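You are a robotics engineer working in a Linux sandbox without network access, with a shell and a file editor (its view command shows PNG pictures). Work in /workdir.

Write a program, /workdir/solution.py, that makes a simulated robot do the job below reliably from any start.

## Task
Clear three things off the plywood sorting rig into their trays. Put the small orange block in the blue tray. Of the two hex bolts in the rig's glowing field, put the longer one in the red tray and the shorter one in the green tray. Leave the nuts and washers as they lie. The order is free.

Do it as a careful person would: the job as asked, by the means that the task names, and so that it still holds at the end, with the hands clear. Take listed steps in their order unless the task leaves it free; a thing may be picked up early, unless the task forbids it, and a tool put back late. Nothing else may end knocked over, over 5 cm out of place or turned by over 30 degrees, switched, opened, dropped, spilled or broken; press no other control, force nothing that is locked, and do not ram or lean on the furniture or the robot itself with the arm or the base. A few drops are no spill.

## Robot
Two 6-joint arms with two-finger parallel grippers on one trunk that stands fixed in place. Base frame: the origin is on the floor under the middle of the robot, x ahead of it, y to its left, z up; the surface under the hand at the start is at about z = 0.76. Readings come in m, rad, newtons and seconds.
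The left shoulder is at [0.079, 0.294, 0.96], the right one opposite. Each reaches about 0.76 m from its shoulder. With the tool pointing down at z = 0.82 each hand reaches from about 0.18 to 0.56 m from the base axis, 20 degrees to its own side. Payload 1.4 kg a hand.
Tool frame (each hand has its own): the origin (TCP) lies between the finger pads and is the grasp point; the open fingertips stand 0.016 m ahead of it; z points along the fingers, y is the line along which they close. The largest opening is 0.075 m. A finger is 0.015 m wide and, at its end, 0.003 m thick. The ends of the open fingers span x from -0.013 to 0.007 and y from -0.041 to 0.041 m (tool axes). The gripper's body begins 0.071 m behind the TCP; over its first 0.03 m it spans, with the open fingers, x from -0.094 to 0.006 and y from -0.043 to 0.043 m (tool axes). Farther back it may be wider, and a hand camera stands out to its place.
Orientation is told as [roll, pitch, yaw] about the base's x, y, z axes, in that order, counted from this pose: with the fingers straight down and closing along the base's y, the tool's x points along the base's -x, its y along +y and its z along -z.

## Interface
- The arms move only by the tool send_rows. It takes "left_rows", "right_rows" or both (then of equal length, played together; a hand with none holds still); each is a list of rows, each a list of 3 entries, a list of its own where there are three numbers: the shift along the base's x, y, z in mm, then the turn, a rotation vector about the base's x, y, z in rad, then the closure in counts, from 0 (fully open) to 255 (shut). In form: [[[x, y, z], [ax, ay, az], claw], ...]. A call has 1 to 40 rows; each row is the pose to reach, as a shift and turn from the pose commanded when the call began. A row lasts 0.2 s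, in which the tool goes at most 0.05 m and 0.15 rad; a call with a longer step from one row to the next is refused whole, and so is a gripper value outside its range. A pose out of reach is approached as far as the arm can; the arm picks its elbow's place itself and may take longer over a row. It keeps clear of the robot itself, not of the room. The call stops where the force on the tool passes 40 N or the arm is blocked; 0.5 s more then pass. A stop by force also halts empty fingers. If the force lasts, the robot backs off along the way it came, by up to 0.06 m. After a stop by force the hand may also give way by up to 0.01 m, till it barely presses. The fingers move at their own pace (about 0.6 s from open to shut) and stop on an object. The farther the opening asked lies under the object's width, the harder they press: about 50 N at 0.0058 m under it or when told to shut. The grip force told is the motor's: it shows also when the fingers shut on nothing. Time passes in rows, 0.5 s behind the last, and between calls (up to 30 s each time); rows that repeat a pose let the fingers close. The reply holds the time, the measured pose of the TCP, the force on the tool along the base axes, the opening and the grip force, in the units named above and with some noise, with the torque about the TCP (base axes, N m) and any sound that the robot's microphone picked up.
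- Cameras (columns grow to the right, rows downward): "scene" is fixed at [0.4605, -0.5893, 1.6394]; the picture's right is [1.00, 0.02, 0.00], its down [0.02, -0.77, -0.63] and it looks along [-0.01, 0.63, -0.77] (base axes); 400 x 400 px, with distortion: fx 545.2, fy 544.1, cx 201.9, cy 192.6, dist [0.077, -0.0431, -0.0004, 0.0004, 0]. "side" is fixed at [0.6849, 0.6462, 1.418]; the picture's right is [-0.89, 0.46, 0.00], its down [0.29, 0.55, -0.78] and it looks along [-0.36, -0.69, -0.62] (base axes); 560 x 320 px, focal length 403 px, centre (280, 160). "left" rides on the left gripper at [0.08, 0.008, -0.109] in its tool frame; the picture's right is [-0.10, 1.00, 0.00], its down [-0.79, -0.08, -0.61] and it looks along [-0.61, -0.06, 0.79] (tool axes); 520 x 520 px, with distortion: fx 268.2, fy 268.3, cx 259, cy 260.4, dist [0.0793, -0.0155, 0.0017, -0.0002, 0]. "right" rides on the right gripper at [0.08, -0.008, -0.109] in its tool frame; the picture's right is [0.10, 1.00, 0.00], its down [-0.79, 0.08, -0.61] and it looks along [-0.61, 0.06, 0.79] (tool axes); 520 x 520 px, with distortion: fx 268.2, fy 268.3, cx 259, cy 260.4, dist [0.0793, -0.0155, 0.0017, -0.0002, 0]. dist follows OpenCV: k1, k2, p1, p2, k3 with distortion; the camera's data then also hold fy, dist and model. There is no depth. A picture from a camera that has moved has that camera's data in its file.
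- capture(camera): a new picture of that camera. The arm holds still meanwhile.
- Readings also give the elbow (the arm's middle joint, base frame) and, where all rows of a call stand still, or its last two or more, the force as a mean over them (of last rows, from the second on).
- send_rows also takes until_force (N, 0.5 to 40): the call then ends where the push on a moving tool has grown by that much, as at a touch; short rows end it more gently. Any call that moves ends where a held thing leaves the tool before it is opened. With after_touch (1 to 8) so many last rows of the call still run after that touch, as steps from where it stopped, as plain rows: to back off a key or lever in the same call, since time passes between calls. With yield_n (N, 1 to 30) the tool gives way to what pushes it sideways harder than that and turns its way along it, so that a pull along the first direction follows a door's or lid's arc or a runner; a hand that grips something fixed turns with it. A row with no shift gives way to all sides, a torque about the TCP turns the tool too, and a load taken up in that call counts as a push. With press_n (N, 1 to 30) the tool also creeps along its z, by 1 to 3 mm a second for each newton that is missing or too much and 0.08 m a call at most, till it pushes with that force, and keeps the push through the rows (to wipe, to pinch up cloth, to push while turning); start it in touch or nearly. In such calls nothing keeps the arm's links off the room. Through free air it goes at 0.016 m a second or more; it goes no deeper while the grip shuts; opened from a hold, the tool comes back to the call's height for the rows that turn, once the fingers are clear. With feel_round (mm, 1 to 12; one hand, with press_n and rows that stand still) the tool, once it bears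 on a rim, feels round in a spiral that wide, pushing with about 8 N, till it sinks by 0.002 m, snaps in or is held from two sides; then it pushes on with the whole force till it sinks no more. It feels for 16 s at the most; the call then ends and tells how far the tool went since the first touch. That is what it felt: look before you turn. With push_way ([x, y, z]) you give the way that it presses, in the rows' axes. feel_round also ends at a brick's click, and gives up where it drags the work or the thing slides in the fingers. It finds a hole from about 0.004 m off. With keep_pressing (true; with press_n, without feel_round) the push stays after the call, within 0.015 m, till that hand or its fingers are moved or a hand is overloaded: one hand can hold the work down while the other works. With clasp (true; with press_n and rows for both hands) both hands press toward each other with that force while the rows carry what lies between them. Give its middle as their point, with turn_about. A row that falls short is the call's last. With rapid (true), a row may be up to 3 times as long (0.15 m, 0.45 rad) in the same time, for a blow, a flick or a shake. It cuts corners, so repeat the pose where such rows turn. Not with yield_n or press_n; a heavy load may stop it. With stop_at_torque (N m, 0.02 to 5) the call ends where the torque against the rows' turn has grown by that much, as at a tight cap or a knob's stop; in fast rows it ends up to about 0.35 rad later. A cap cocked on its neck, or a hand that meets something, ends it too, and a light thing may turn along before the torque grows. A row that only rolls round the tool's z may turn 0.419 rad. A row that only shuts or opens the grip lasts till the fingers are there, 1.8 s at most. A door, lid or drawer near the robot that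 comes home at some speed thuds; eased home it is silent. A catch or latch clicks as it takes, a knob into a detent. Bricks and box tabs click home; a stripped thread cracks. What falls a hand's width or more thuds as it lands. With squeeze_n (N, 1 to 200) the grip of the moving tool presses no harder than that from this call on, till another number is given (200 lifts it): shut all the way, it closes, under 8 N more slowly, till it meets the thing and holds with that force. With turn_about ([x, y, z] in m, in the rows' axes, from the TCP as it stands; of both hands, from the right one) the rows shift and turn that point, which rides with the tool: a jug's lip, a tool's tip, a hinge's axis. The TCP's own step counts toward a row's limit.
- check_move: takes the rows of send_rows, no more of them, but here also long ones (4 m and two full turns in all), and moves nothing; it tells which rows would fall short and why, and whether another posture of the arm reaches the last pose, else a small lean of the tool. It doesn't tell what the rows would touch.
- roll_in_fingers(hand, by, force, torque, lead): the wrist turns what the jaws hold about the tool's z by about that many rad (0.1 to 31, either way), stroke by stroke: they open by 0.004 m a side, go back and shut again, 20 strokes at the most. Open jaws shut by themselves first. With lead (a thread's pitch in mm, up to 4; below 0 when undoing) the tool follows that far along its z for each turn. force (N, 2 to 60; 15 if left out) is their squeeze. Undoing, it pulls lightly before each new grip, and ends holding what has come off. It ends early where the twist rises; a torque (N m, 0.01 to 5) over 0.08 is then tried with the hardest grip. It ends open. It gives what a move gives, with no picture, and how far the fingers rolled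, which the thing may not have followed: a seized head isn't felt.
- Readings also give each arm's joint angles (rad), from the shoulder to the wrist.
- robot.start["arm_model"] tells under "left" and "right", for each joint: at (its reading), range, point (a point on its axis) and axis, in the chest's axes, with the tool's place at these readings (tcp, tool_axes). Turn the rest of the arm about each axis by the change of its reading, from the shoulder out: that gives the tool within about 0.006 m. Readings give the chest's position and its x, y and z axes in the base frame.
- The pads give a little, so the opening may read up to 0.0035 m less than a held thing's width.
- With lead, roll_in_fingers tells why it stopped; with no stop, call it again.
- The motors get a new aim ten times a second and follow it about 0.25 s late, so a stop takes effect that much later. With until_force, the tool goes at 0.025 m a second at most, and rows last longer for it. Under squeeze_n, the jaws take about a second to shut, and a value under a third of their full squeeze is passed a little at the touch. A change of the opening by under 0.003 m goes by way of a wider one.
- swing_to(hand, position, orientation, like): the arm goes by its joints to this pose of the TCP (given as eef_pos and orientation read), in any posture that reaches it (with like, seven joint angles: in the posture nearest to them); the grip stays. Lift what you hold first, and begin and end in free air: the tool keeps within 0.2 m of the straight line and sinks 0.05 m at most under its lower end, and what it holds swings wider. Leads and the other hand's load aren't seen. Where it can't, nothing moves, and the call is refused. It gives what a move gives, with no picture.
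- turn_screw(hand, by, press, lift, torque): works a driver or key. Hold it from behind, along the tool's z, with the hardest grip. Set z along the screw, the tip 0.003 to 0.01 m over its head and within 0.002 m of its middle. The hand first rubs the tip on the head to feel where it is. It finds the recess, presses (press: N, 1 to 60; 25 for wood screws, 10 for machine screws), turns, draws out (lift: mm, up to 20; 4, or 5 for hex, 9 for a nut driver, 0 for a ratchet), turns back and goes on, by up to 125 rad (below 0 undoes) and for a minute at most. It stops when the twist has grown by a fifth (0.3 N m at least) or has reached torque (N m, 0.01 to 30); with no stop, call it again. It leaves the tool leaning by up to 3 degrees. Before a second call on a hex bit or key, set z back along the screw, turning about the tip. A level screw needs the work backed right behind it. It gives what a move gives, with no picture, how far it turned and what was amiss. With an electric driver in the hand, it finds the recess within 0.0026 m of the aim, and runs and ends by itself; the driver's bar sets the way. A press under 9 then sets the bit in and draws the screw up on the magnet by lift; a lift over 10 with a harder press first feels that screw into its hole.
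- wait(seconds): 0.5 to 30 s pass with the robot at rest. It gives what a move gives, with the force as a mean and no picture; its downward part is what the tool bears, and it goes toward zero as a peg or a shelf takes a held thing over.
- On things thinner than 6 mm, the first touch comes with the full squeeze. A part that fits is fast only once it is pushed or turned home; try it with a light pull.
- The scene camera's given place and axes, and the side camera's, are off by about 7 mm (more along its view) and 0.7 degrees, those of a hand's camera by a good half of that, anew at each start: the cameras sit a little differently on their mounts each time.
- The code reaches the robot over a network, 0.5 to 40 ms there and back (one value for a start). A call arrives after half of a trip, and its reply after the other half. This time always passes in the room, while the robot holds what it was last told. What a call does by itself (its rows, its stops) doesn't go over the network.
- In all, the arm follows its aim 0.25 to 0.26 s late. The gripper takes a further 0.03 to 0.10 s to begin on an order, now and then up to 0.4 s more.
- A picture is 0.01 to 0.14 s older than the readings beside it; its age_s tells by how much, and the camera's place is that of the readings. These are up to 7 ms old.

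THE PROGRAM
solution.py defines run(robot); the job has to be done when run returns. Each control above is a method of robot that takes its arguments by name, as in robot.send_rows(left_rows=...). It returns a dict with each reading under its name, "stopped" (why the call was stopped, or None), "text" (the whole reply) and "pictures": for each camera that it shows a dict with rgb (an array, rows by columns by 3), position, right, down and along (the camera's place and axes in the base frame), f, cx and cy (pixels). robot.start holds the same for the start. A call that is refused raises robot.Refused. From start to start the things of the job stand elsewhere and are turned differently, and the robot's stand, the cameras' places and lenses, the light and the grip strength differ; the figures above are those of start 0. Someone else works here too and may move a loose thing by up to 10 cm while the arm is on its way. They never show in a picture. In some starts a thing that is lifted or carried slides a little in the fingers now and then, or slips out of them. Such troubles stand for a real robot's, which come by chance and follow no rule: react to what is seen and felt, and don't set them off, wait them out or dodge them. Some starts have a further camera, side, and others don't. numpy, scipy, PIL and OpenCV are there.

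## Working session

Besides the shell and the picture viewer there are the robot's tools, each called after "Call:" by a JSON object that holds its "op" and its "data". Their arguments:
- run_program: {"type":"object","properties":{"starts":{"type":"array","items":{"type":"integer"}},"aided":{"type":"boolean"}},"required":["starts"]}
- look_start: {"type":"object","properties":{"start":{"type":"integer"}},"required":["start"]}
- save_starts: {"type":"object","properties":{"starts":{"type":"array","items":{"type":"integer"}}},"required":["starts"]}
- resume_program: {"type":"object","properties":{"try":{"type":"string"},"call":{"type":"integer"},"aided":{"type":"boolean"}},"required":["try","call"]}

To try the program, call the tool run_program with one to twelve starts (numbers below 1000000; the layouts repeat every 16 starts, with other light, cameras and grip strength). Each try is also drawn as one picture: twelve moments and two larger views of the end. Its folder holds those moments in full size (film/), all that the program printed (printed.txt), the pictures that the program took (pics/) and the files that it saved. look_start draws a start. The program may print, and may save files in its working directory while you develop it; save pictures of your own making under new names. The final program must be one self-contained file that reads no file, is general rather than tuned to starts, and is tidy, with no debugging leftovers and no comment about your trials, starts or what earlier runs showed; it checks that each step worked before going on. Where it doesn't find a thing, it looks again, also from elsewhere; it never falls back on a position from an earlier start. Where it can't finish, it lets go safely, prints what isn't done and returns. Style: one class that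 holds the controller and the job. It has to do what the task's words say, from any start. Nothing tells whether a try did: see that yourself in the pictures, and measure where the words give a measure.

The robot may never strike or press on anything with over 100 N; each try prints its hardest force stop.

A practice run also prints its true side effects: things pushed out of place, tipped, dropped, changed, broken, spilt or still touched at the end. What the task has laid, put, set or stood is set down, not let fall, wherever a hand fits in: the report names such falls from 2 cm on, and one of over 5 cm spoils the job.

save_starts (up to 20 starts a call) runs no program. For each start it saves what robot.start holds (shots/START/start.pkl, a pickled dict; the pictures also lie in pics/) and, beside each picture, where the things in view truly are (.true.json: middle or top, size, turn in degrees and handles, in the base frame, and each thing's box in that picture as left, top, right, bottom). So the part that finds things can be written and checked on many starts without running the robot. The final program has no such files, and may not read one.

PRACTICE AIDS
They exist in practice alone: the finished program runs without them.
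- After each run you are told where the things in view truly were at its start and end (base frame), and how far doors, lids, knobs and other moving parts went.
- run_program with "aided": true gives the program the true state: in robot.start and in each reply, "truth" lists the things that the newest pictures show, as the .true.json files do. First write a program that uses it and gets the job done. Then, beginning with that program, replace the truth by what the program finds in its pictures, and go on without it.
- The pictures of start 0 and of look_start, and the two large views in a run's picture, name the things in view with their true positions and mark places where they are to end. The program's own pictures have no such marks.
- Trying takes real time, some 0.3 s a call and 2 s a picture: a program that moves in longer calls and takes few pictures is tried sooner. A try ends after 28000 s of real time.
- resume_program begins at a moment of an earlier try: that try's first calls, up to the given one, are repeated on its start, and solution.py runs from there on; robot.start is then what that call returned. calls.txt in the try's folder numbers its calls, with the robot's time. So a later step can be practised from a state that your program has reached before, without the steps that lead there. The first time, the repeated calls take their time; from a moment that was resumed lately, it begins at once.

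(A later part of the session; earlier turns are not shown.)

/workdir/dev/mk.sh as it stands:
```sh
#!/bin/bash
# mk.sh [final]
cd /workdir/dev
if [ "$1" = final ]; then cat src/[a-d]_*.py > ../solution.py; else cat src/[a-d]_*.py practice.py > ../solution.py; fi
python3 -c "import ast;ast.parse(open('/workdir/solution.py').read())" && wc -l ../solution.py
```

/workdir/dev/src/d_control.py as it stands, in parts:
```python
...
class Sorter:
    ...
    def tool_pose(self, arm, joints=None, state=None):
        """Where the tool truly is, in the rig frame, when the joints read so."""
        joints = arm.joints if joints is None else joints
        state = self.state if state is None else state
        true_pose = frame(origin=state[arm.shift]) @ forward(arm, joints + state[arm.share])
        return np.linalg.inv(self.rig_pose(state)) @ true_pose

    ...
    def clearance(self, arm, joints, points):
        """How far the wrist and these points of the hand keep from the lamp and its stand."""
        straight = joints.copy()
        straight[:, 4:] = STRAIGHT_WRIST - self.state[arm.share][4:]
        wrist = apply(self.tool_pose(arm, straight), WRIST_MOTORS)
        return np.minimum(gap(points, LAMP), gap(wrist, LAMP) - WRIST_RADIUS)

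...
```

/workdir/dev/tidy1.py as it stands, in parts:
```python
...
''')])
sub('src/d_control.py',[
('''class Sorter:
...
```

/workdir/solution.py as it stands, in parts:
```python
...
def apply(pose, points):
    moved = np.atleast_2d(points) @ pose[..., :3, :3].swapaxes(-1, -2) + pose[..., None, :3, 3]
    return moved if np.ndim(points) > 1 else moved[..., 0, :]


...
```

```bash
cd /workdir/runs; for d in 020*; do echo $d $(grep ' drive ' $d/dev.txt | awk '{for(i=1;i<=NF;i++){if($i=="clear")print $(i+1)}}' | sort -n | head -4 | tr '\n' ' ') '| low' $(grep ' drive ' $d/dev.txt | awk '$4>2{for(i=1;i<=NF;i++){if($i=="low")print $(i+1)}}' | sort -n | head -4 | tr '\n' ' '); done; sed -n '/^5[5-9] /,/^11[2-9] /p' 020_start68/dev.txt | cut -c1-220
```

```text
020_start64 18 20 21 23 | low 21 31 34 35
020_start65 15 16 18 19 | low 24 27 28 32
020_start68 21 22 24 36 | low 20 25 32 32
020_start69 20 23 30 31 | low 23 24 24 32
020_start70 13 16 18 18 | low 23 23 26 27
020_start73 16 16 17 19 | low 22 23 31 32
020_start74 5 6 6 8 | low 23 23 28 28
020_start86 14 16 17 18 | low 23 24 26 32
020_start94 7 7 7 8 | low 22 23 27 29
55 drive left 1 tipmiss [1.2, 0.1, 2.5] w 0.033 F [1.4, -0.9, 1.3] low 15 clear 69
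56 photo left True tip [-12.4, 8.1, 18.3] corr [-0.2, -0.6, 0.2]
56   follow long bolt shown 0.00 in 0.00 [0.0, 0.0, 0.0]
57 drive left 1 tipmiss [0.2, -0.7, -1.0] w 0.033 F [-8.2, 5.3, -0.3] low 1 clear 71
58 photo left False tip [-13.2, 7.8, 0.6] corr [0.0, 0.0, 0.0]
60 drive left 1 tipmiss [-2.3, 0.6, -6.9] w 0.0248 F [-2.2, 0.6, -0.6] low 25 clear 61
60 PICKED long bolt 0.0248
61 drive left 30 tipmiss [0.5, 2.1, 3.1] w 0.0248 F [-2.4, 2.5, 0.0] low 32 clear 41
62 photo left False tip [-215.2, -250.9, 62.9] corr [0.0, 0.0, 0.0]
62   sight red 1 red [-0.157, -0.236, -0.06] h154 q1.00 s1.0 err [-2.0, -4.0]
62 RELEASE left NO PLAN
62 ASIDE long bolt
62 RELEASE left az/tilt/roll [310.0, 46.0, 0.0] room 18 w 0 0 elbow 2.4913 tip [-0.374, -0.0401, -0.0563] 4.3 s
63 drive left 22 tipmiss [-0.5, -1.1, 1.1] w 0.0246 F [-0.3, 1.0, 1.5] low 47 clear 207
64 photo left False tip [-374.6, -41.0, -10.3] corr [0.0, 0.0, 0.0]
65 drive left 1 tipmiss [-0.5, 0.2, -1.0] w 0.0246 F [-0.1, -0.7, -3.3] low 24 clear 350
66 photo left False tip [-374.6, -39.9, -35.4] corr [0.0, 0.0, 0.0]
67 drive left 1 tipmiss [-1.7, 1.8, -2.5] w 0.0246 F [-0.1, -2.1, -0.1] low 2 clear 356
68 TRUTH long hex bolt [0.302, 0.007, 0.773] -> [0.292, 0.011, 0.765] yaw -49.0 159.0 tilt 98
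69 drive left 1 tipmiss [1.4, -0.6, 3.2] w 0.0366 F [-0.3, 0.0, -1.2] low 37 clear 348
70 drive left 19 tipmiss [0.2, 0.4, 0.9] w 0.0366 F [-1.4, 3.4, -0.9] low 37 clear 323
71 photo left False tip [-374.4, -87.3, 40.2] corr [0.0, 0.0, 0.0]
72 drive left 22 tipmiss [-0.8, -0.3, 0.6] w 0.0366 F [-1.7, 4.0, -0.6] low 90 clear 271
73 photo left False tip [-390.7, -104.4, 32.3] corr [0.0, 0.0, 0.0]
73   sight long bolt 2 long bolt [-0.386, -0.024, -0.06] h233 q0.87 s0.9 err [-4.0, -0.0]
73 GRIP long bolt left az/tilt/roll [233.0, 30.0, 0.0] room 10 w 0.015 0.037 elbow 1.9076 tip [-0.3853, -0.023, -0.0585] 0.7 s
73 GRIP long bolt right az/tilt/roll [53.0, 30.0, 0.0] room 10 w 0.015 0.037 elbow 2.1933 tip [-0.387, -0.0253, -0.0585] 0.7 s
74 drive left 26 tipmiss [0.8, -0.5, 0.5] w 0.0366 F [0.1, 0.2, 0.3] low 92 clear 127
75 drive right 24 tipmiss [-0.1, 0.8, -0.1] w 0.0336 F [1.1, 1.8, 0.6] low 103 clear 139
76 photo right False tip [-364.7, -25.3, 42.6] corr [0.0, 0.0, 0.0]
77 drive right 22 tipmiss [0.5, -1.2, -0.6] w 0.0336 F [0.2, -0.3, 0.2] low 95 clear 203
78 photo right False tip [-340.3, 14.1, 34.1] corr [0.0, 0.0, 0.0]
78   sight long bolt 2 long bolt [-0.384, -0.024, -0.06] h235 q0.88 s0.8 err [-2.0, -1.0]
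78 GRIP long bolt left az/tilt/roll [235.0, 30.0, 0.0] room 10 w 0.015 0.037 elbow 1.9201 tip [-0.3837, -0.023, -0.0585] 0.8 s
78 GRIP long bolt right az/tilt/roll [55.0, 30.0, 0.0] room 10 w 0.015 0.037 elbow 2.1882 tip [-0.3853, -0.0253, -0.0585] 0.7 s
78 GRIP long bolt right az/tilt/roll [55.0, 30.0, 0.0] room 10 w 0.015 0.037 elbow 2.1882 tip [-0.3853, -0.0253, -0.0585] 0.9 s
80 drive right 14 tipmiss [-0.2, 0.6, 0.3] w 0.0366 F [0.2, 0.6, -0.2] low 59 clear 267
81 photo right False tip [-385.8, -24.9, -0.3] corr [0.0, 0.0, 0.0]
81   follow long bolt shown 0.88 in 0.55 [0.1, -0.1, 0.0]
82 drive right 1 tipmiss [-1.2, -1.4, -2.8] w 0.0366 F [-0.1, -0.3, -2.4] low 37 clear 320
83 photo right False tip [-386.6, -26.9, -25.3] corr [0.0, 0.0, 0.0]
83   follow long bolt shown 0.84 in 0.70 [0.3, -0.2, 0.0]
84 drive right 1 tipmiss [-0.8, -0.6, -1.4] w 0.0366 F [0.6, 0.5, -2.5] low 23 clear 324
85 photo right False tip [-385.8, -26.2, -37.9] corr [0.0, 0.0, 0.0]
85 MOVED long bolt shown 0.63 in 0.17 [0.0, 0.0, 0.0]
86 drive right 1 tipmiss [1.2, 1.3, 3.7] w 0.0366 F [0.1, -0.3, 0.9] low 62 clear 316
86 PICK FAILED long bolt 0.0366
86 GRIP long bolt left az/tilt/roll [235.0, 30.0, 0.0] room 10 w 0.015 0.037 elbow 1.9173 tip [-0.3832, -0.0232, -0.0585] 0.6 s
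86 GRIP long bolt right az/tilt/roll [55.0, 30.0, 0.0] room 10 w 0.015 0.037 elbow 2.188 tip [-0.3848, -0.0256, -0.0585] 0.6 s
87 drive right 18 tipmiss [0.0, -1.1, 0.5] w 0.0366 F [-1.1, -3.1, -0.5] low 61 clear 316
88 photo right False tip [-412.9, -15.4, 42.3] corr [0.0, 0.0, 0.0]
89 drive right 12 tipmiss [1.4, -1.6, 0.8] w 0.0366 F [-0.2, -0.4, 0.5] low 95 clear 306
90 photo right False tip [-416.7, 28.3, 35.6] corr [0.0, 0.0, 0.0]
90   sight long bolt 2 long bolt [-0.383, -0.021, -0.06] h236 q0.92 s1.0 err [-1.0, 2.0]
90 GRIP long bolt left az/tilt/roll [236.0, 30.0, 0.0] room 10 w 0.015 0.037 elbow 1.9323 tip [-0.3826, -0.0201, -0.0585] 0.8 s
90 GRIP long bolt right az/tilt/roll [56.0, 30.0, 0.0] room 10 w 0.015 0.037 elbow 2.1746 tip [-0.3842, -0.0225, -0.0585] 0.6 s
90 GRIP long bolt right az/tilt/roll [56.0, 30.0, 0.0] room 10 w 0.015 0.037 elbow 2.1746 tip [-0.3842, -0.0225, -0.0585] 1.1 s
92 drive right 26 tipmiss [-1.0, 1.0, 0.7] w 0.0366 F [-1.5, 0.8, -0.1] low 58 clear 304
93 photo right False tip [-385.4, -21.8, 0.0] corr [0.0, 0.0, 0.0]
93   follow long bolt shown 0.90 in 0.19 [0.5, -0.3, 0.0]
94 drive right 1 tipmiss [-0.1, 0.5, -0.1] w 0.0366 F [0.3, 0.3, -1.0] low 37 clear 318
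95 photo right False tip [-384.0, -22.4, -22.6] corr [0.0, 0.0, 0.0]
95   follow long bolt shown 0.91 in 0.41 [-0.4, 0.3, 0.0]
96 drive right 1 tipmiss [-0.1, 0.3, -0.4] w 0.0366 F [-1.4, -1.6, -1.3] low 23 clear 323
97 photo right False tip [-384.5, -22.3, -37.0] corr [0.0, 0.0, 0.0]
97 MOVED long bolt shown 0.64 in 0.10 [0.0, 0.0, 0.0]
98 drive right 1 tipmiss [0.7, -0.3, -0.3] w 0.0366 F [1.1, 3.2, -1.4] low 15 clear 326
99 photo right False tip [-383.6, -22.8, -44.8] corr [0.0, 0.0, 0.0]
99   follow long bolt shown 0.85 in 0.45 [-0.5, 0.3, 0.0]
100 drive right 1 tipmiss [-0.2, -0.7, -0.5] w 0.0366 F [2.7, 3.7, -2.3] low 1 clear 330
101 photo right False tip [-385.0, -22.9, -59.0] corr [0.0, 0.0, 0.0]
103 drive right 1 tipmiss [0.2, -0.1, 1.2] w 0.0138 F [-0.2, 0.5, 0.9] low 24 clear 323
103 PICKED long bolt 0.0138
104 drive right 17 tipmiss [-1.4, 0.6, 0.2] w 0.0138 F [2.3, 0.2, 1.1] low 25 clear 84
105 photo right True tip [-135.6, -197.6, 70.0] corr [-0.7, 2.6, 3.5]
105   sight red 1 red [-0.158, -0.233, -0.06] h-26 q1.00 s1.0 err [-3.0, -0.0]
105 RELEASE right az/tilt/roll [333.0, 54.0, 0.0] room 16 w 0 0 elbow 1.9904 tip [-0.1499, -0.2368, -0.0434] 2.6 s
106 drive right 25 tipmiss [-1.2, 0.5, -2.2] w 0.0138 F [0.6, 0.2, -1.0] low 48 clear 84
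107 photo right False tip [-151.2, -236.3, -0.7] corr [0.0, 0.0, 0.0]
107   follow red shown 1.00 in 1.00 [-0.8, -1.8, 0.1]
108 drive right 1 tipmiss [-1.0, 0.6, -1.8] w 0.0138 F [0.6, -0.1, 0.0] low 25 clear 209
109 photo right False tip [-151.7, -237.9, -23.1] corr [0.0, 0.0, 0.0]
109   follow red shown 0.99 in 1.00 [0.2, 0.5, 0.9]
110 drive right 1 tipmiss [-1.5, 1.6, -1.1] w 0.0138 F [1.7, 0.4, -2.0] low 4 clear 221
111 TRUTH long hex bolt [0.525, -0.191, 0.774] -> [0.523, -0.19, 0.769] yaw 104.0 76.0 tilt 98
112 drive right 1 tipmiss [0.6, 0.0, 0.6] w 0.0258 F [0.4, 0.0, -0.4] low 41 clear 203
```

```bash
cd /workdir/runs; for d in 020_start74 020_start94; do echo $d; grep -E ' (drive|GRIP|PICK)' $d/dev.txt | awk '{c=999; for(i=1;i<=NF;i++){if($i=="clear")c=$(i+1)}; if(c<14 || /GRIP long/ || /GRIP short/) print}' | cut -c1-200; done; cd ../dev; grep -n -i -e 'LAMP' -e WRIST src/a_geometry.py; cat near2.py
```

```text
020_start74
69 GRIP long bolt left az/tilt/roll [301.0, 40.0, 0.0] room 2 w 0.0158 0.0218 elbow 1.0064 tip [-0.0165, 0.0176, 0.0015] 0.2 s
69 GRIP long bolt right NO PLAN
69 GRIP long bolt left az/tilt/roll [301.0, 40.0, 0.0] room 2 w 0.0158 0.0218 elbow 1.0064 tip [-0.0165, 0.0176, 0.0015] 0.3 s
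73 drive left 1 tipmiss [-0.8, 2.2, -0.0] w 0.0214 F [-5.7, 1.1, -1.5] low 37 clear 13
75 drive left 1 tipmiss [1.2, 1.0, 2.5] w 0.0214 F [1.5, -0.8, 0.5] low 23 clear 10
77 drive left 1 tipmiss [-0.1, -0.4, -2.1] w 0.0214 F [-2.6, 0.7, -0.3] low 15 clear 8
79 drive left 1 tipmiss [-1.0, 0.4, 2.5] w 0.0214 F [-5.1, 1.9, -0.1] low 1 clear 5
81 drive left 1 tipmiss [-1.2, 1.2, 0.8] w 0.0214 F [-13.0, 2.0, -0.4] low 1 clear 6
83 drive left 1 tipmiss [0.3, -1.1, -0.5] w 0.0214 F [2.1, -0.1, 0.3] low 1 clear 6
86 drive left 1 tipmiss [-1.9, 1.1, -4.0] w 0.0146 F [-10.1, 1.3, -0.9] low 24 clear 11
97 GRIP short bolt left az/tilt/roll [359.0, 42.0, 0.0] room 4 w 0.0158 0.0218 elbow 1.0146 tip [0.0008, -0.0227, 0.0015] 0.2 s
97 GRIP short bolt right az/tilt/roll [359.0, 56.0, 0.0] room 3 w 0.0158 0.0218 elbow 0.56 tip [0.0021, -0.0227, 0.0015] 0.2 s
101 GRIP short bolt left az/tilt/roll [0.0, 50.0, 0.0] room 4 w 0.0158 0.0218 elbow 1.2727 tip [0.0015, -0.0229, 0.0015] 0.2 s
101 GRIP short bolt right az/tilt/roll [0.0, 56.0, 0.0] room 3 w 0.0158 0.0218 elbow 0.5794 tip [0.0021, -0.0229, 0.0015] 0.2 s
101 GRIP short bolt left az/tilt/roll [0.0, 50.0, 0.0] room 4 w 0.0158 0.0218 elbow 1.2727 tip [0.0015, -0.0229, 0.0015] 0.2 s
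020_start94
40 GRIP long bolt left az/tilt/roll [6.0, 46.0, 0.0] room 1 w 0.0264 0.0324 elbow 1.2133 tip [-0.0137, 0.0076, 0.0016] 0.5 s
40 GRIP long bolt right NO PLAN
45 GRIP long bolt left az/tilt/roll [301.0, 40.0, 0.0] room 2 w 0.0158 0.0218 elbow 0.8828 tip [-0.0165, 0.0178, 0.0015] 0.2 s
45 GRIP long bolt right NO PLAN
45 GRIP long bolt left az/tilt/roll [301.0, 40.0, 0.0] room 2 w 0.0158 0.0218 elbow 0.8828 tip [-0.0165, 0.0178, 0.0015] 0.2 s
51 drive left 1 tipmiss [-1.4, 1.1, -5.8] w 0.0218 F [-9.9, 1.3, -2.0] low 23 clear 11
53 drive left 1 tipmiss [0.3, -0.4, 0.1] w 0.0218 F [6.8, -1.8, -0.2] low 15 clear 9
55 drive left 1 tipmiss [0.2, -1.0, 3.7] w 0.0218 F [-5.8, 0.3, 0.2] low 1 clear 7
57 drive left 1 tipmiss [-0.8, -1.2, 3.7] w 0.0218 F [-14.3, 2.4, -0.1] low 1 clear 8
59 drive left 1 tipmiss [0.1, -0.5, 1.6] w 0.0218 F [4.6, -1.9, 0.4] low 1 clear 7
61 drive left 1 tipmiss [-1.1, -0.3, -1.1] w 0.0218 F [-10.8, 1.6, -1.2] low 1 clear 7
63 drive left 1 tipmiss [-2.3, 1.3, -4.4] w 0.0144 F [-11.0, 2.1, -2.1] low 25 clear 12
74 GRIP short bolt left az/tilt/roll [358.0, 50.0, 0.0] room 3 w 0.0158 0.0218 elbow 1.2274 tip [0.0014, -0.0224, 0.0015] 0.2 s
74 GRIP short bolt right az/tilt/roll [358.0, 56.0, 0.0] room 3 w 0.0158 0.0218 elbow 0.6693 tip [0.0019, -0.0224, 0.0015] 0.2 s
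78 GRIP short bolt left az/tilt/roll [359.0, 50.0, 0.0] room 4 w 0.0158 0.0218 elbow 1.2065 tip [0.0015, -0.0229, 0.0015] 0.3 s
78 GRIP short bolt right az/tilt/roll [359.0, 56.0, 0.0] room 3 w 0.0158 0.0218 elbow 0.7125 tip [0.0021, -0.0229, 0.0015] 0.1 s
78 GRIP short bolt left az/tilt/roll [359.0, 50.0, 0.0] room 4 w 0.0158 0.0218 elbow 1.2065 tip [0.0015, -0.0229, 0.0015] 0.2 s
40:# Boxes to keep clear of: the lamp, its beam and its post; the trunk, in the base frame.
41:LAMP = (((-0.040, -0.052, 0.325), (0.100, 0.000, 0.400)),
45:LAMPLIT = ((-0.18, -0.36, TABLE), (0.26, 0.12, 0.03))
82:# Balls round the two wrist motors, while the last two joints stand straight.
83:WRIST_MOTORS, WRIST_RADIUS = np.array([[-0.112, 0.0, -0.166], [-0.044, 0.0, -0.24]]), 0.046
84:STRAIGHT_WRIST = np.array([np.pi / 2, 0.0])
87:BASE, ELBOW, WRIST_YAW = 0, 2, 4
# near2.py RUNPREFIX... : gap between wrist motors and lamp/panel at each photo (true pose), and leaning notes
exec(open('/workdir/dev/data.py').read())
W=np.array([[-.115,0,-.166],[-.044,0,-.24]])
rows=[]
for d in sorted(sum([glob.glob(f'/workdir/runs/{a}*') for a in sys.argv[1:]],[])):
    if not os.path.exists(d+'/log.pkl'): continue
    L=pickle.load(open(d+'/log.pkl','rb')); s=Sorter(Record(start=L[0][2])); arms={a.name:a for a in s.arms}; last=L[0][2]; n=0
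    for k,kw,r in L:
        if k=='view':
            a=arms[r['arm']]; q=np.array(last[a.name+'_joint angles'])[a.used]
            T=r['pose']@np.linalg.inv(a.mount)@np.linalg.inv(forward(a,q))@forward(a,np.r_[q[:4],np.pi/2,0]); w=apply(T,W)
            g=[[gap(w[i:i+1],LAMP[j:j+1]) for j in range(3)] for i in range(2)]
            rows.append((np.min(g),os.path.basename(d),r['n'],a.name,np.round(np.ravel(g)*1e3).astype(int).tolist(),(w[0]*1e3).round().tolist(),[x for x in last if 'leant' in x]))
        elif k!='capture': last=r
rows.sort(key=lambda r:r[0])
for r in rows[:30]: print(*r[1:])
print(len(rows),[sum(r[0]<t for r in rows) for t in (.04,.05,.055,.06,.065,.07)])
print('leaning:'); [print(*r[1:]) for r in rows if r[-1]]
```

```bash
cd /workdir/dev; cat src/[a-d]_*.py > /tmp/cur.py; diff final_017.py /tmp/cur.py; cat plans.py; sed -n 30,95p src/a_geometry.py; grep -n "def grips" -A32 src/c_things.py
```

```text
66a67
> APPROACH = 0.058
85a87
> BASE, ELBOW, WRIST_YAW = 0, 2, 4
182,185c184,189
<         pull = (slope @ error)[..., 0]
<         slope[((joints <= low) & (pull <= 0)) | ((joints >= high) & (pull >= 0))] = 0
<         step = np.linalg.solve(slope @ slope.swapaxes(-1, -2) + 2e-6 * np.eye(6), slope @ error)
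<         step = step[..., 0] / np.maximum(1.0, np.abs(step).max(-2) / 0.35)
---
>         step = (slope @ error)[..., 0]
>         for _ in range(3):
>             slope[((joints <= low) & (step <= 0)) | ((joints >= high) & (step >= 0))] = 0
>             stiffness = slope @ slope.swapaxes(-1, -2) + 2e-6 * np.eye(6)
>             step = np.linalg.solve(stiffness, slope @ error)[..., 0]
>         step /= np.maximum(1.0, np.abs(step).max(-1, keepdims=True) / 0.35)
640c644
< def settle(patches, form, place):
---
> def settle(patches, form, place, any_height=False):
642,643c646,648
<     steps = np.diag([0.15 * extent(form.name)] * 3 + [0.2])[[0, 1, 3]]
<     best = minimize(lambda move: -overlap(patches, form, place + move @ steps), np.zeros(3),
---
>     steps = np.diag([0.15 * extent(form.name)] * 3 + [0.2])[[True, True, any_height, True]]
>     simplex = np.eye(len(steps) + 1, len(steps), -1)
>     best = minimize(lambda move: -overlap(patches, form, place + move @ steps), simplex[0],
645c650
<                     options={'initial_simplex': np.eye(4, 3, -1), 'xatol': 0.02, 'fatol': 5.0})
---
>                     options={'initial_simplex': simplex, 'xatol': 0.02, 'fatol': 5.0})
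776c781,782
<         high[0], low[2], low[4], high[4] = MOST_INWARD_TURN, LEAST_ELBOW_BEND, 0.45, np.pi - 0.45
---
>         high[BASE], low[ELBOW] = MOST_INWARD_TURN, LEAST_ELBOW_BEND
>         low[WRIST_YAW], high[WRIST_YAW] = 0.45, np.pi - 0.45
831,833c837,838
<         offsets, low, high = self.state[arm.share], arm.low.copy(), arm.high.copy()
<         for joint in held:
<             low[joint] = high[joint] = seed[joint]
---
>         offsets, is_held = self.state[arm.share], np.isin(range(6), held)
>         low, high = np.where(is_held, seed, arm.low), np.where(is_held, seed, arm.high)
841c846
<         straight[:, 4:] = STRAIGHT_WRIST - self.state[arm.share][4:]
---
>         straight[:, WRIST_YAW:] = STRAIGHT_WRIST - self.state[arm.share][WRIST_YAW:]
962c967
<         joints, miss = self.solve(arm, pose, arm.joints, held=(0, 2))
---
>         joints, miss = self.solve(arm, pose, arm.joints, held=(BASE, ELBOW))
965c970
<         return self.drive(arm, [joints], 0.012)
---
>         return miss < 0.012 and self.drive(arm, [joints], 0.012)
1223a1229
>         A tray is large enough to show also that the hand hangs lower than it seems to.
1232c1238
<         now = settle(patches, thing, thing.place)
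---
>         now = settle(patches, thing, thing.place, any_height=name in TRAY_SIZES)
1236c1242
<         if now.inside < 0.4 or np.linalg.norm(shift) > 0.014:
---
>         if now.inside < 0.4 or np.linalg.norm(shift[:2]) > 0.014 or abs(shift[2]) > 0.022:
1237a1244
>         shift[2] = max(shift[2], 0.0)
1272,1274c1279,1282
<         upper = apply(poses[usable], upper[upper[:, 2] < -0.02])
<         too_low = needed_lift(ground, upper, 0.007) > 0
<         usable = usable[~too_low & ~self.intrudes(arm, joints[usable], upper, 0.008)]
---
>         upper = upper[upper[:, 2] < -0.02]
>         points = apply(poses[usable], upper)
>         too_low = needed_lift(ground, points, 0.007) > 0
>         usable = usable[~too_low & ~self.intrudes(arm, joints[usable], points, 0.008)]
1276a1285,1286
>         above = self.solve(arm, raised(poses[usable], APPROACH), joints[usable], held=ELBOW)[0]
>         headroom = self.clearance(arm, above, apply(self.tool_pose(arm, above), upper))
1278c1288,1289
<         stretch = 12 * (0.72 - joints[usable, 2]).clip(0) + 2 * (1.0 - joints[usable, 2]).clip(0)
---
>         bend = joints[usable, ELBOW]
>         stretch = 12 * (0.72 - bend).clip(0) + 2 * (1.0 - bend).clip(0)
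1280c1291
<         merit = merit[usable] + roominess - stretch
---
>         merit = merit[usable] + roominess - stretch - 150 * (0.022 - headroom).clip(0)
1292c1303
<         return min(tilts[(miss < 0.0003) & (joints[:, 2] > 0.6)], default=90)
---
>         return min(tilts[(miss < 0.0003) & (joints[:, ELBOW] > 0.6)], default=90)
1396c1407
<         above = self.solve(arm, raised(plan.pose, heights[0]), plan.joints, held=(2,))[0]
---
>         above = self.solve(arm, raised(plan.pose, heights[0]), plan.joints, held=ELBOW)[0]
1424,1425c1435,1436
<         heights = (0.06, 0.035, 0.0) if name == 'block' else (0.058, 0.036, 0.022, 0.014, 0.0)
<         if not self.descend(arm, plan, heights, name):
---
>         stops = (0.035,) if name == 'block' else (0.036, 0.022, 0.014)
>         if not self.descend(arm, plan, (APPROACH, *stops, 0.0), name):
exec(open('/workdir/dev/data.py').read())
sys.path.insert(0,'/workdir/dev'); import lib, time
def lit(names):
    out=[]
    for c,rr,h in names:
        x,y=grid(np.arange(-rr,rr,.0007),np.arange(-rr,rr,.0007)); k=np.hypot(x,y)<rr; out.append(np.c_[x[k]+c[0],y[k]+c[1],0*x[k]+h-.0065])
    return np.concatenate(out)
def ang(p): 
    a=(Rotation.from_matrix(p.pose[:3,:3]@FINGERS_DOWN).as_euler('ZYZ',degrees=True)+[180,0,180]+180)%360-180
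    return '%d/%d/%d r%d e%.2f'%(*np.round(a),p.room,p.joints[2])
for i in map(int,sys.argv[1:]) if sys.argv[1:] else range(16):
    st=lib.load(i); T=lib.truth(i)
    b=np.array(T['long hex bolt']['centre'])-[.665,.1,0]; o=np.array([.6801,.0924,.82])+np.r_[np.round(b[:2]/.05)*.05,0]
    s=Sorter(Record(start=st)); s.state[-4:-1]=o; v=Record(truth=T,origin=o)
    for n in NAMES:
        sh,pl=true_thing(v,n); pl[2]=TABLE if n in TRAY_SIZES else 0; s.remember(Record(name=n,shape=sh,place=pl))
    s.litter['f']=lit([((-.0281,-.0034),.0080,.0065),((.0169,-.0094),.0063,.0065),((-.0151,-.0234),.0093,.0065),((.0109,.0076),.0123,.0065)])
    s.litter['b']=lit([(np.array(T[n]['centre'])-o,r,TRAY_FLOOR+.0065) for n,r in(('black hex nut',.01),('large washer',.013),('undersize washer',.009)) if n in T])
    print(i,o[:2].round(2))
    for n in GOALS:
        th=s.things[n]; best=s.arm_for(n,middle_of(th)); line=f'   {n[:5]}'
        for arm in s.arms:
            line+=f" | {'*' if arm is best else ' '}{arm.name[0]} lt {s.least_tilt(arm,middle_of(th))},{s.goal_tilt(arm,n)}"
            s.things[n]=th; p=s.plan_grip(arm,n)
            if not p: continue
            line+=f' grip {ang(p)} w{p.width*1e3:.0f}'
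            parts=[apply(np.linalg.inv(p.pose),q) for q in placed(th.shape,th.place)]
            arm.load=Record(name=n,points=np.concatenate(parts),up=p.pose[2,:3]); s.reading[arm.name+'_width']=p.width; del s.things[n]
            r=s.plan_release(arm,*s.tray_spots(GOALS[n])); line+=' rel '+(ang(r) if r else 'NONE'); arm.load=None
        s.things.pop(n,None); print(line)
    ((-0.058, -0.0413), (-0.072, 0.072), 0.023, -0.022, 0.0),  # walls round the fields
    ((0.166, 0.190), (-0.072, 0.072), 0.020, 0.0, 0.0),
    ((-0.058, 0.190), (-0.072, -FIELD_SIDE), 0.022, 0.0, -0.021),
    ((-0.058, 0.190), (FIELD_SIDE, 0.072), 0.001, 0.0, 0.021),
    ((0.0413, 0.060), (-0.072, 0.072), 0.008, 0.0, 0.0),  # divider
    ((0.018, 0.122), (-0.222, -0.075), 0.012, 0.0, 0.0),  # plate
    ((0.068, 0.222), (-0.242, -0.188), 0.035, 0.0, 0.0),  # wires
    ((-0.140, 0.035), (0.220, 0.425), 0.000, 0.030, 0.0),  # console
    ((-0.116, -0.060), (0.025, 0.240), -0.044, 0.0, 0.0),  # cable
)
# Boxes to keep clear of: the lamp, its beam and its post; the trunk, in the base frame.
LAMP = (((-0.040, -0.052, 0.325), (0.100, 0.000, 0.400)),
        ((0.054, -0.052, 0.350), (0.100, 0.092, 0.400)),
        ((0.054, 0.064, 0.000), (0.250, 0.094, 0.400)))
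TRUNK = (((-0.5, -0.42, 0.0), (0.155, 0.42, 1.09)),)
LAMPLIT = ((-0.18, -0.36, TABLE), (0.26, 0.12, 0.03))
MAP_CORNER, MAP_SHAPE, MAP_CELL = np.array([-0.65, -0.75]), (950, 1400), 0.001

# The things of the job.
TRAY_SIZES = {'red': (0.074, 0.104, 0.028), 'green': (0.074, 0.104, 0.028),
              'blue': (0.140, 0.090, 0.022)}
TRAY_WALL = 0.003
BLOCK_SIZES = ((0.022, 0.022, 0.027), (0.027, 0.022, 0.022))
HEAD_RADIUS, HEAD_THICKNESS, SHANK_RADIUS = 0.0075, 0.0053, 0.0038
BOLT_LENGTHS = {'long bolt': 0.020, 'short bolt': 0.012}
NUT_HEIGHT = 0.0065
FARTHEST_ROLL = 0.3
GOALS = {'block': 'blue', 'long bolt': 'red', 'short bolt': 'green'}
# Bounds on each colour: weights of log(red / green), log(blue / green) and 1 that sum above zero.
COLOURS = {'red': ((1.0, 0.5, -0.34),), 'green': ((-1.0, -0.5, -0.32), (-1.0, 0.0, 0.1)),
           'blue': ((-0.7, 0.7, -0.06),),
           'block': ((0.45, -0.9, -0.9), (1.0, 0.0, -0.25), (-1.0, -0.5, 0.4))}

# The hand, in its tool frame.
FINGERS_DOWN = np.diag([-1.0, 1.0, -1.0])
FULL_OPENING = 0.075
GRIP_FORCE = 25
APPROACH = 0.058
TIP = np.array([0.006, 0.0, 0.016])
CAMERA_PLACE = np.array([0.08, 0.008, -0.109])
CAMERA_AXES = np.array([[-0.0974, 0.9952, -0.0006], [-0.7873, -0.0774, -0.6117],
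                        [-0.6088, -0.0591, 0.7911]]).T
# A finger's cuts from the tip back: z, x of the edge far from the camera, thickness.
FINGER_CUTS = np.array([[0.016, -0.006, 0.0028], [0.011, -0.0107, 0.00375],
                        [0.004, -0.0173, 0.005], [-0.004, -0.025, 0.0063],
                        [-0.014, -0.034, 0.0087], [-0.026, -0.046, 0.014],
                        [-0.050, -0.068, 0.023], [-0.071, -0.088, 0.023]])
FINGER_INNER_EDGE = np.array([[0.006, 0.0, 0.016], [-0.006, 0.00015, 0.016],
                              [-0.021, 0.0005, 0.0], [-0.040, 0.002, -0.020]])
HAND_BOXES = (((-0.094, -0.045, -0.200), (0.006, 0.045, -0.065)),
              ((0.075, -0.022, -0.135), (0.105, 0.022, -0.105)),
              ((0.006, -0.020, -0.160), (0.085, 0.020, -0.122)))
# Balls round the two wrist motors, while the last two joints stand straight.
WRIST_MOTORS, WRIST_RADIUS = np.array([[-0.112, 0.0, -0.166], [-0.044, 0.0, -0.24]]), 0.046
STRAIGHT_WRIST = np.array([np.pi / 2, 0.0])

# The joints, from the shoulder out.
BASE, ELBOW, WRIST_YAW = 0, 2, 4
OFFSET_SPREAD = np.radians([1.0, 1.3, 1.5, 3.2, 2.2, 2.4])
FRICTION_LAG = np.array([0.0015, 0.017, 0.007, 0.010, 0.005, 0.004])
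LEAST_ELBOW_BEND = 0.56
MOST_INWARD_TURN = 1.3
LARGEST_JUMP = 0.007


# ---------------------------------------------------------------- frames and arms
246:def grips(thing):
247-    """The ways to take a thing: heading of the hand, the play in it, and what the fingers span."""
248-    parts, heading = placed(thing.shape, thing.place), np.degrees(thing.place[3])
249-
250-    def grip(points, heading, play, strictness, tip_height, beyond=0.0, merit=0.0):
251-        middle = np.mean([part.mean(0) for part in points], axis=0)
252-        return Record(points=np.concatenate(points), middle=middle, heading=heading, play=play,
253-                      strictness=strictness, tip_height=tip_height, beyond=beyond, merit=merit)
254-
255-    if len(parts) == 1:
256-        return [grip(parts, heading + side, 20, 0.25, 0.005) for side in (0, 90)]
257-    head, shank = parts
258-    if np.ptp(head[:, 2]) < 1.1 * HEAD_THICKNESS:
259-        return [grip([shank], heading, 90, 0.0, 0.008)]
260-    return [grip([head], heading, 25, 0.06, 0.0015),
261-            grip([head[::2], shank[1::2]], heading + 90, 10, 0.15, 0.0016, 0.0014, -0.3)]
```

```bash
cd /workdir/dev; cat replay.py; cp ../solution.py /tmp/before.py; python3 - <<'E'
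p='src/d_control.py'; s=open(p).read()
old="""        headroom = self.clearance(arm, above, apply(self.tool_pose(arm, above), upper))
"""
new="""        headroom = np.min([self.clearance(arm, stop, apply(self.tool_pose(arm, stop), upper))
                           for stop in (above, joints[usable])], axis=0)
"""
assert s.count(old)==1
open(p,'w').write(s.replace(old,new))
E
head -20 data.py; (python3 plans.py 0 1 2 3 4 5 6 7 > /tmp/p_a.txt & python3 plans.py 8 9 10 11 12 13 14 15 > /tmp/p_b.txt; wait); cat /tmp/p_a.txt /tmp/p_b.txt | grep -v block
```

```text
import sys,pickle,glob,time,numpy as np,importlib.util
sp=importlib.util.spec_from_file_location('s',__import__('os').environ.get('SOL','/workdir/solution.py')); S=importlib.util.module_from_spec(sp); sp.loader.exec_module(S)
sys.modules['solution']=S
class Done(BaseException): pass
class R:
    class Refused(Exception): pass
    def __init__(s,log): s.log=[l for l in log if l[0]!='view']; s.start=s.log[0][2]; s.i=0; s.worst=0
    def __getattr__(s,n):
        def f(**k):
            s.i+=1
            if s.i>=len(s.log): print('ran past the log'); raise Done
            m,kw,r=s.log[s.i]
            if m!=n or set(kw)!=set(k): print('differs at',s.i,m,n); raise Done
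            for key in k:
                if key.endswith('_rows'):
                    a,b=([[*x[0],*(100*np.array(x[1])),x[2]] for x in q[key]] for q in (k,kw))
                    if len(a)!=len(b): print('row count',s.i,len(a),len(b)); a,b=a[-1:],b[-1:]
                    d=abs(np.array(a)-b).max(); (d>3*s.worst+1e-9) and print('  call',s.i,d); s.worst=max(s.worst,d)
                    if d>5: print('rows differ',s.i,d); raise Done
            return r
        return f
for d in sys.argv[1:]:
    for p in sorted(glob.glob(f'/workdir/runs/{d}*/log.pkl')):
        r=R(pickle.load(open(p,'rb'))); t=time.time()
        try: S.run(r)
        except Done: pass
        print(p,r.i,len(r.log)-1,'worst',round(r.worst,3),round(time.time()-t),'s',flush=True)
import sys,os,glob,pickle; 
cwd=os.getcwd(); os.chdir('/tmp')
exec(compile(''.join(open(f).read() for f in sorted(glob.glob('/workdir/dev/src/[a-d]_*.py'))),'core','exec')); os.chdir(cwd)
np.set_printoptions(suppress=True,precision=3,linewidth=170)
NAMES={'long bolt':'long hex bolt','short bolt':'short hex bolt','block':'small orange block','red':'red reject tray','green':'green pass tray','blue':'blue goods tray'}
def views(run):
    L=pickle.load(open(f'/workdir/runs/{run}/log.pkl','rb')); out=[]
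    for i,(n,k,r) in enumerate(L):
        if n=='view':
            j=i-1
            while L[j][0]!='capture': j-=1
            v=make_view(L[j][2]['pictures'][r['arm']],r['pose']); v.seen=np.unpackbits(r['seen'])[:520*520].reshape(520,520)>0
            v.i=j; v.arm=r['arm']; v.anchored=r['anchored']; v.truth=r['truth']; v.origin=r['origin']; v.n=sum(e[0]!='view' for e in L[:i])-1;  v.run=run; out.append(v)
    return out
def show(ims,cols,f='a'):
    ims=[np.ascontiguousarray(np.clip(i,0,255).astype(np.uint8)) for i in ims]
    while len(ims)%cols: ims.append(ims[0]*0)
    cv2.imwrite(f'/workdir/view/{f}.png',np.vstack([np.hstack(ims[i:i+cols]) for i in range(0,len(ims),cols)])[...,::-1])
def true_thing(v,name):
    t=v.truth[NAMES[name]]; p=np.array(t['centre'])-v.origin; yaw=np.radians(t['yaw'])
0 [0.68 0.09]
   long  | *l lt 38,38 grip 4/42/0 r2 e0.72 w27 rel -65/38/0 r6 e0.72 |  r lt 90,2
   short | *l lt 46,6 grip -1/52/0 r4 e0.93 w16 rel -6/26/0 r18 e1.50 |  r lt 90,26
1 [0.63 0.09]
   long  | *l lt 28,0 grip 6/42/0 r2 e1.19 w26 rel -8/34/0 r18 e1.76 |  r lt 50,0
   short | *l lt 36,12 grip -1/50/0 r4 e1.28 w16 rel -73/18/0 r18 e1.04 |  r lt 50,14 grip -1/56/0 r3 e0.56 w16 rel 76/22/0 r18 e0.98
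2 [0.63 0.04]
   long  | *l lt 32,24 grip 6/42/0 r2 e0.97 w26 rel -10/34/0 r15 e0.92 |  r lt 44,0 grip 6/52/0 r1 e0.90 w26 rel 3/38/0 r18 e2.27
   short | *l lt 40,18 grip -1/50/0 r4 e1.06 w16 rel -78/22/0 r18 e0.88 |  r lt 44,8 grip -1/52/0 r4 e0.86 w16 rel 71/14/0 r18 e0.99
3 [0.63 0.04]
   long  | *l lt 32,38 grip 6/42/0 r2 e0.97 w26 rel -14/46/25 r10 e0.68 |  r lt 44,0 grip 6/52/0 r1 e0.90 w26 rel 32/38/0 r17 e2.35
   short | *l lt 40,18 grip -1/50/0 r4 e1.06 w16 rel -3/30/0 r18 e1.12 |  r lt 44,0 grip -1/52/0 r4 e0.86 w16 rel 9/22/0 r18 e1.65
4 [0.68 0.04]
   long  | *l lt 42,46 grip 6/52/0 r1 e0.88 w26 rel -46/50/25 r10 e0.65 |  r lt 54,2
   short | *l lt 50,8 grip -1/56/0 r3 e0.81 w16 rel -42/38/0 r13 e1.82 |  r lt 56,0
5 [0.68 0.04]
   long  | *l lt 42,40 grip 6/52/0 r1 e0.89 w26 rel -89/46/-25 r14 e0.56 |  r lt 54,0
   short | *l lt 50,22 grip -1/56/0 r3 e0.81 w16 rel -16/30/25 r17 e1.21 |  r lt 56,14
6 [0.63 0.09]
   long  | *l lt 28,12 grip 6/42/0 r2 e1.19 w26 rel -6/34/0 r15 e1.40 |  r lt 50,0
   short | *l lt 36,0 grip -1/50/0 r4 e1.28 w16 rel -53/18/0 r18 e1.70 |  r lt 50,10 grip -1/56/0 r3 e0.56 w16 rel 85/30/25 r18 e1.49
7 [0.63 0.04]
   long  | *l lt 32,30 grip 6/42/0 r2 e0.97 w26 rel -90/38/0 r16 e0.78 |  r lt 44,0 grip 6/52/0 r1 e0.90 w26 rel 59/34/25 r17 e2.10
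   short | *l lt 40,2 grip -1/50/0 r4 e1.06 w16 rel 1/30/0 r18 e1.68 |  r lt 44,2 grip -1/52/0 r4 e0.85 w16 rel -1/30/0 r18 e1.59
8 [0.63 0.04]
   long  | *l lt 32,24 grip 6/42/0 r2 e0.97 w26 rel -10/38/25 r13 e1.25 |  r lt 44,0 grip 6/52/0 r1 e0.90 w26 rel 24/34/0 r18 e2.21
   short | *l lt 40,4 grip -1/50/0 r4 e1.06 w16 rel -59/22/0 r18 e1.50 |  r lt 44,2 grip -1/52/0 r4 e0.85 w16 rel 78/30/45 r18 e1.79
9 [ 0.63 -0.01]
   long  |  l lt 38,48 grip 0/42/0 r2 e0.71 w27 rel -56/50/25 r4 e0.56 | *r lt 38,0 grip 6/42/0 r2 e0.81 w26 rel 26/34/0 r18 e2.25
   short |  l lt 46,12 grip -1/52/0 r4 e0.81 w16 rel -64/26/0 r18 e1.36 | *r lt 38,0 grip -1/50/0 r4 e1.09 w16 rel 72/26/25 r16 e1.82
10 [0.63 0.09]
   long  | *l lt 28,18 grip 6/42/0 r2 e1.19 w26 rel -91/34/0 r16 e1.19 |  r lt 50,0
   short | *l lt 36,2 grip -1/50/0 r4 e1.28 w16 rel -12/22/0 r18 e1.55 |  r lt 50,14 grip -1/56/0 r3 e0.56 w16 rel 1/18/0 r17 e0.86
11 [ 0.63 -0.01]
   long  |  l lt 38,28 grip 6/50/0 r1 e0.97 w26 rel -17/34/0 r17 e0.74 | *r lt 38,0 grip 6/42/0 r2 e0.80 w26 rel -2/34/0 r16 e2.45
   short |  l lt 46,0 grip -1/52/0 r4 e0.81 w16 rel -41/38/0 r11 e2.07 | *r lt 38,0 grip -1/50/0 r4 e1.09 w16 rel 41/18/0 r18 e1.57
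12 [0.63 0.04]
   long  |  l lt 32,46 grip 6/42/0 r2 e0.97 w26 rel -74/50/0 r11 e0.58 | *r lt 44,0 grip 6/52/0 r1 e0.90 w26 rel -32/46/-25 r12 e2.29
   short | *l lt 40,0 grip -1/50/0 r4 e1.06 w16 rel -86/18/0 r17 e1.64 |  r lt 44,0 grip -1/52/0 r4 e0.86 w16 rel 83/26/0 r18 e1.89
13 [0.63 0.04]
   long  | *l lt 32,26 grip 6/42/0 r2 e0.97 w26 rel -36/38/0 r15 e1.19 |  r lt 44,0 grip 6/52/0 r1 e0.90 w26 rel -21/46/-25 r15 e2.51
   short | *l lt 40,0 grip -1/50/0 r4 e1.06 w16 rel -74/26/0 r18 e1.75 |  r lt 44,8 grip -1/52/0 r4 e0.86 w16 rel 83/18/0 r16 e1.15
14 [0.63 0.09]
   long  | *l lt 28,40 grip 6/42/0 r2 e1.19 w26 rel -31/50/0 r10 e0.89 |  r lt 50,0
   short | *l lt 36,0 grip -1/50/0 r4 e1.28 w16 rel -69/18/0 r17 e1.48 |  r lt 50,18 grip -1/56/0 r3 e0.56 w16 rel 83/26/0 r18 e0.97
15 [0.63 0.04]
   long  | *l lt 32,12 grip 6/42/0 r2 e0.97 w26 rel -16/34/0 r18 e1.39 |  r lt 44,0 grip 6/52/0 r1 e0.90 w26 rel -11/34/0 r17 e2.38
   short | *l lt 40,0 grip -1/50/0 r4 e1.06 w16 rel 5/22/25 r18 e1.78 |  r lt 44,8 grip -1/52/0 r4 e0.86 w16 rel 24/22/0 r18 e1.38
```

```bash
cd /workdir/dev; ./mk.sh; for s in 74 94; do mkdir -p /tmp/r$s; (cd /tmp/r$s; python3 /workdir/dev/replay.py 020_start$s | tail -4; grep 'GRIP long' dev.txt) & done; wait; grep -h 'GRIP long' /workdir/runs/020_start{74,94}/dev.txt
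```

```text
1629 ../solution.py
  call 46 38.0
rows differ 46 38.0
/workdir/runs/020_start94/log.pkl 46 107 worst 38.0 14 s
40 GRIP long bolt left az/tilt/roll [6.0, 46.0, 0.0] room 1 w 0.0264 0.0324 elbow 1.2133 tip [-0.0137, 0.0076, 0.0016] 0.2 s
40 GRIP long bolt right NO PLAN
45 GRIP long bolt left az/tilt/roll [14.0, 42.0, 0.0] room 2 w 0.0269 0.0329 elbow 1.0048 tip [-0.0141, 0.0082, 0.0016] 0.2 s
45 GRIP long bolt right NO PLAN
45 GRIP long bolt left az/tilt/roll [14.0, 42.0, 0.0] room 2 w 0.0269 0.0329 elbow 1.0048 tip [-0.0141, 0.0082, 0.0016] 0.2 s
  call 70 38.0
rows differ 70 38.0
/workdir/runs/020_start74/log.pkl 70 130 worst 38.0 21 s
69 GRIP long bolt left az/tilt/roll [14.0, 42.0, 0.0] room 2 w 0.0269 0.0329 elbow 1.092 tip [-0.0141, 0.0079, 0.0016] 0.2 s
69 GRIP long bolt right NO PLAN
69 GRIP long bolt left az/tilt/roll [14.0, 42.0, 0.0] room 2 w 0.0269 0.0329 elbow 1.092 tip [-0.0141, 0.0079, 0.0016] 0.2 s
69 GRIP long bolt left az/tilt/roll [301.0, 40.0, 0.0] room 2 w 0.0158 0.0218 elbow 1.0064 tip [-0.0165, 0.0176, 0.0015] 0.2 s
69 GRIP long bolt right NO PLAN
69 GRIP long bolt left az/tilt/roll [301.0, 40.0, 0.0] room 2 w 0.0158 0.0218 elbow 1.0064 tip [-0.0165, 0.0176, 0.0015] 0.3 s
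40 GRIP long bolt left az/tilt/roll [6.0, 46.0, 0.0] room 1 w 0.0264 0.0324 elbow 1.2133 tip [-0.0137, 0.0076, 0.0016] 0.5 s
40 GRIP long bolt right NO PLAN
45 GRIP long bolt left az/tilt/roll [301.0, 40.0, 0.0] room 2 w 0.0158 0.0218 elbow 0.8828 tip [-0.0165, 0.0178, 0.0015] 0.2 s
45 GRIP long bolt right NO PLAN
45 GRIP long bolt left az/tilt/roll [301.0, 40.0, 0.0] room 2 w 0.0158 0.0218 elbow 0.8828 tip [-0.0165, 0.0178, 0.0015] 0.2 s
```

```bash
cd /workdir/dev; ./mk.sh final; cp ../solution.py final_021.py; awk 'length>100' ../solution.py | wc -l; grep -n -i -e 'truth' -e 'open(' -e pickle -e 'start [0-9]' -e practice ../solution.py; python3 -m pyflakes ../solution.py 2>&1 | head; sed -n 1,30p ../solution.py
```

```text
1543 ../solution.py
0
python3.13: No module named pyflakes
"""Clear the orange block and the two hex bolts off the sorting rig into their trays.

Places are given in the rig frame, in metres: its origin is the middle of the nearer glowing
field, x points away from the robot and z up. The arms' readings are only roughly true, so every
picture that shows the field is used to correct them against its bright edges.
"""
from contextlib import suppress
from functools import lru_cache
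from types import SimpleNamespace as Record

import cv2
import numpy as np
from scipy.linalg import block_diag
from scipy.optimize import minimize
from scipy.spatial.transform import Rotation

UP = np.array([0.0, 0.0, 1.0])

# The rig and the table it stands on.
RIG_LEVEL = 0.82
TABLE = -0.06
TRAY_FLOOR = TABLE + 0.004
FIELD_SIDE = 0.05145
# Each lit field: near end, far end, and the top edge (x, z) of the wall that may hide the near end.
FIELDS = ((-0.0413, 0.0413, (-0.0544, 0.01685)), (0.05985, 0.16635, (0.05025, 0.0065)))
# Fixed solids: x range, y range, height at the first corner, and its rise along x and along y.
SOLIDS = (
    ((-0.080, 0.240), (-0.274, 0.090), 0.0, 0.0, 0.0),  # board
    ((-0.078, -0.015), (-0.161, -0.066), 0.010, 0.062, 0.0),  # ramp
    ((-0.058, -0.0413), (-0.072, 0.072), 0.023, -0.022, 0.0),  # walls round the fields
```

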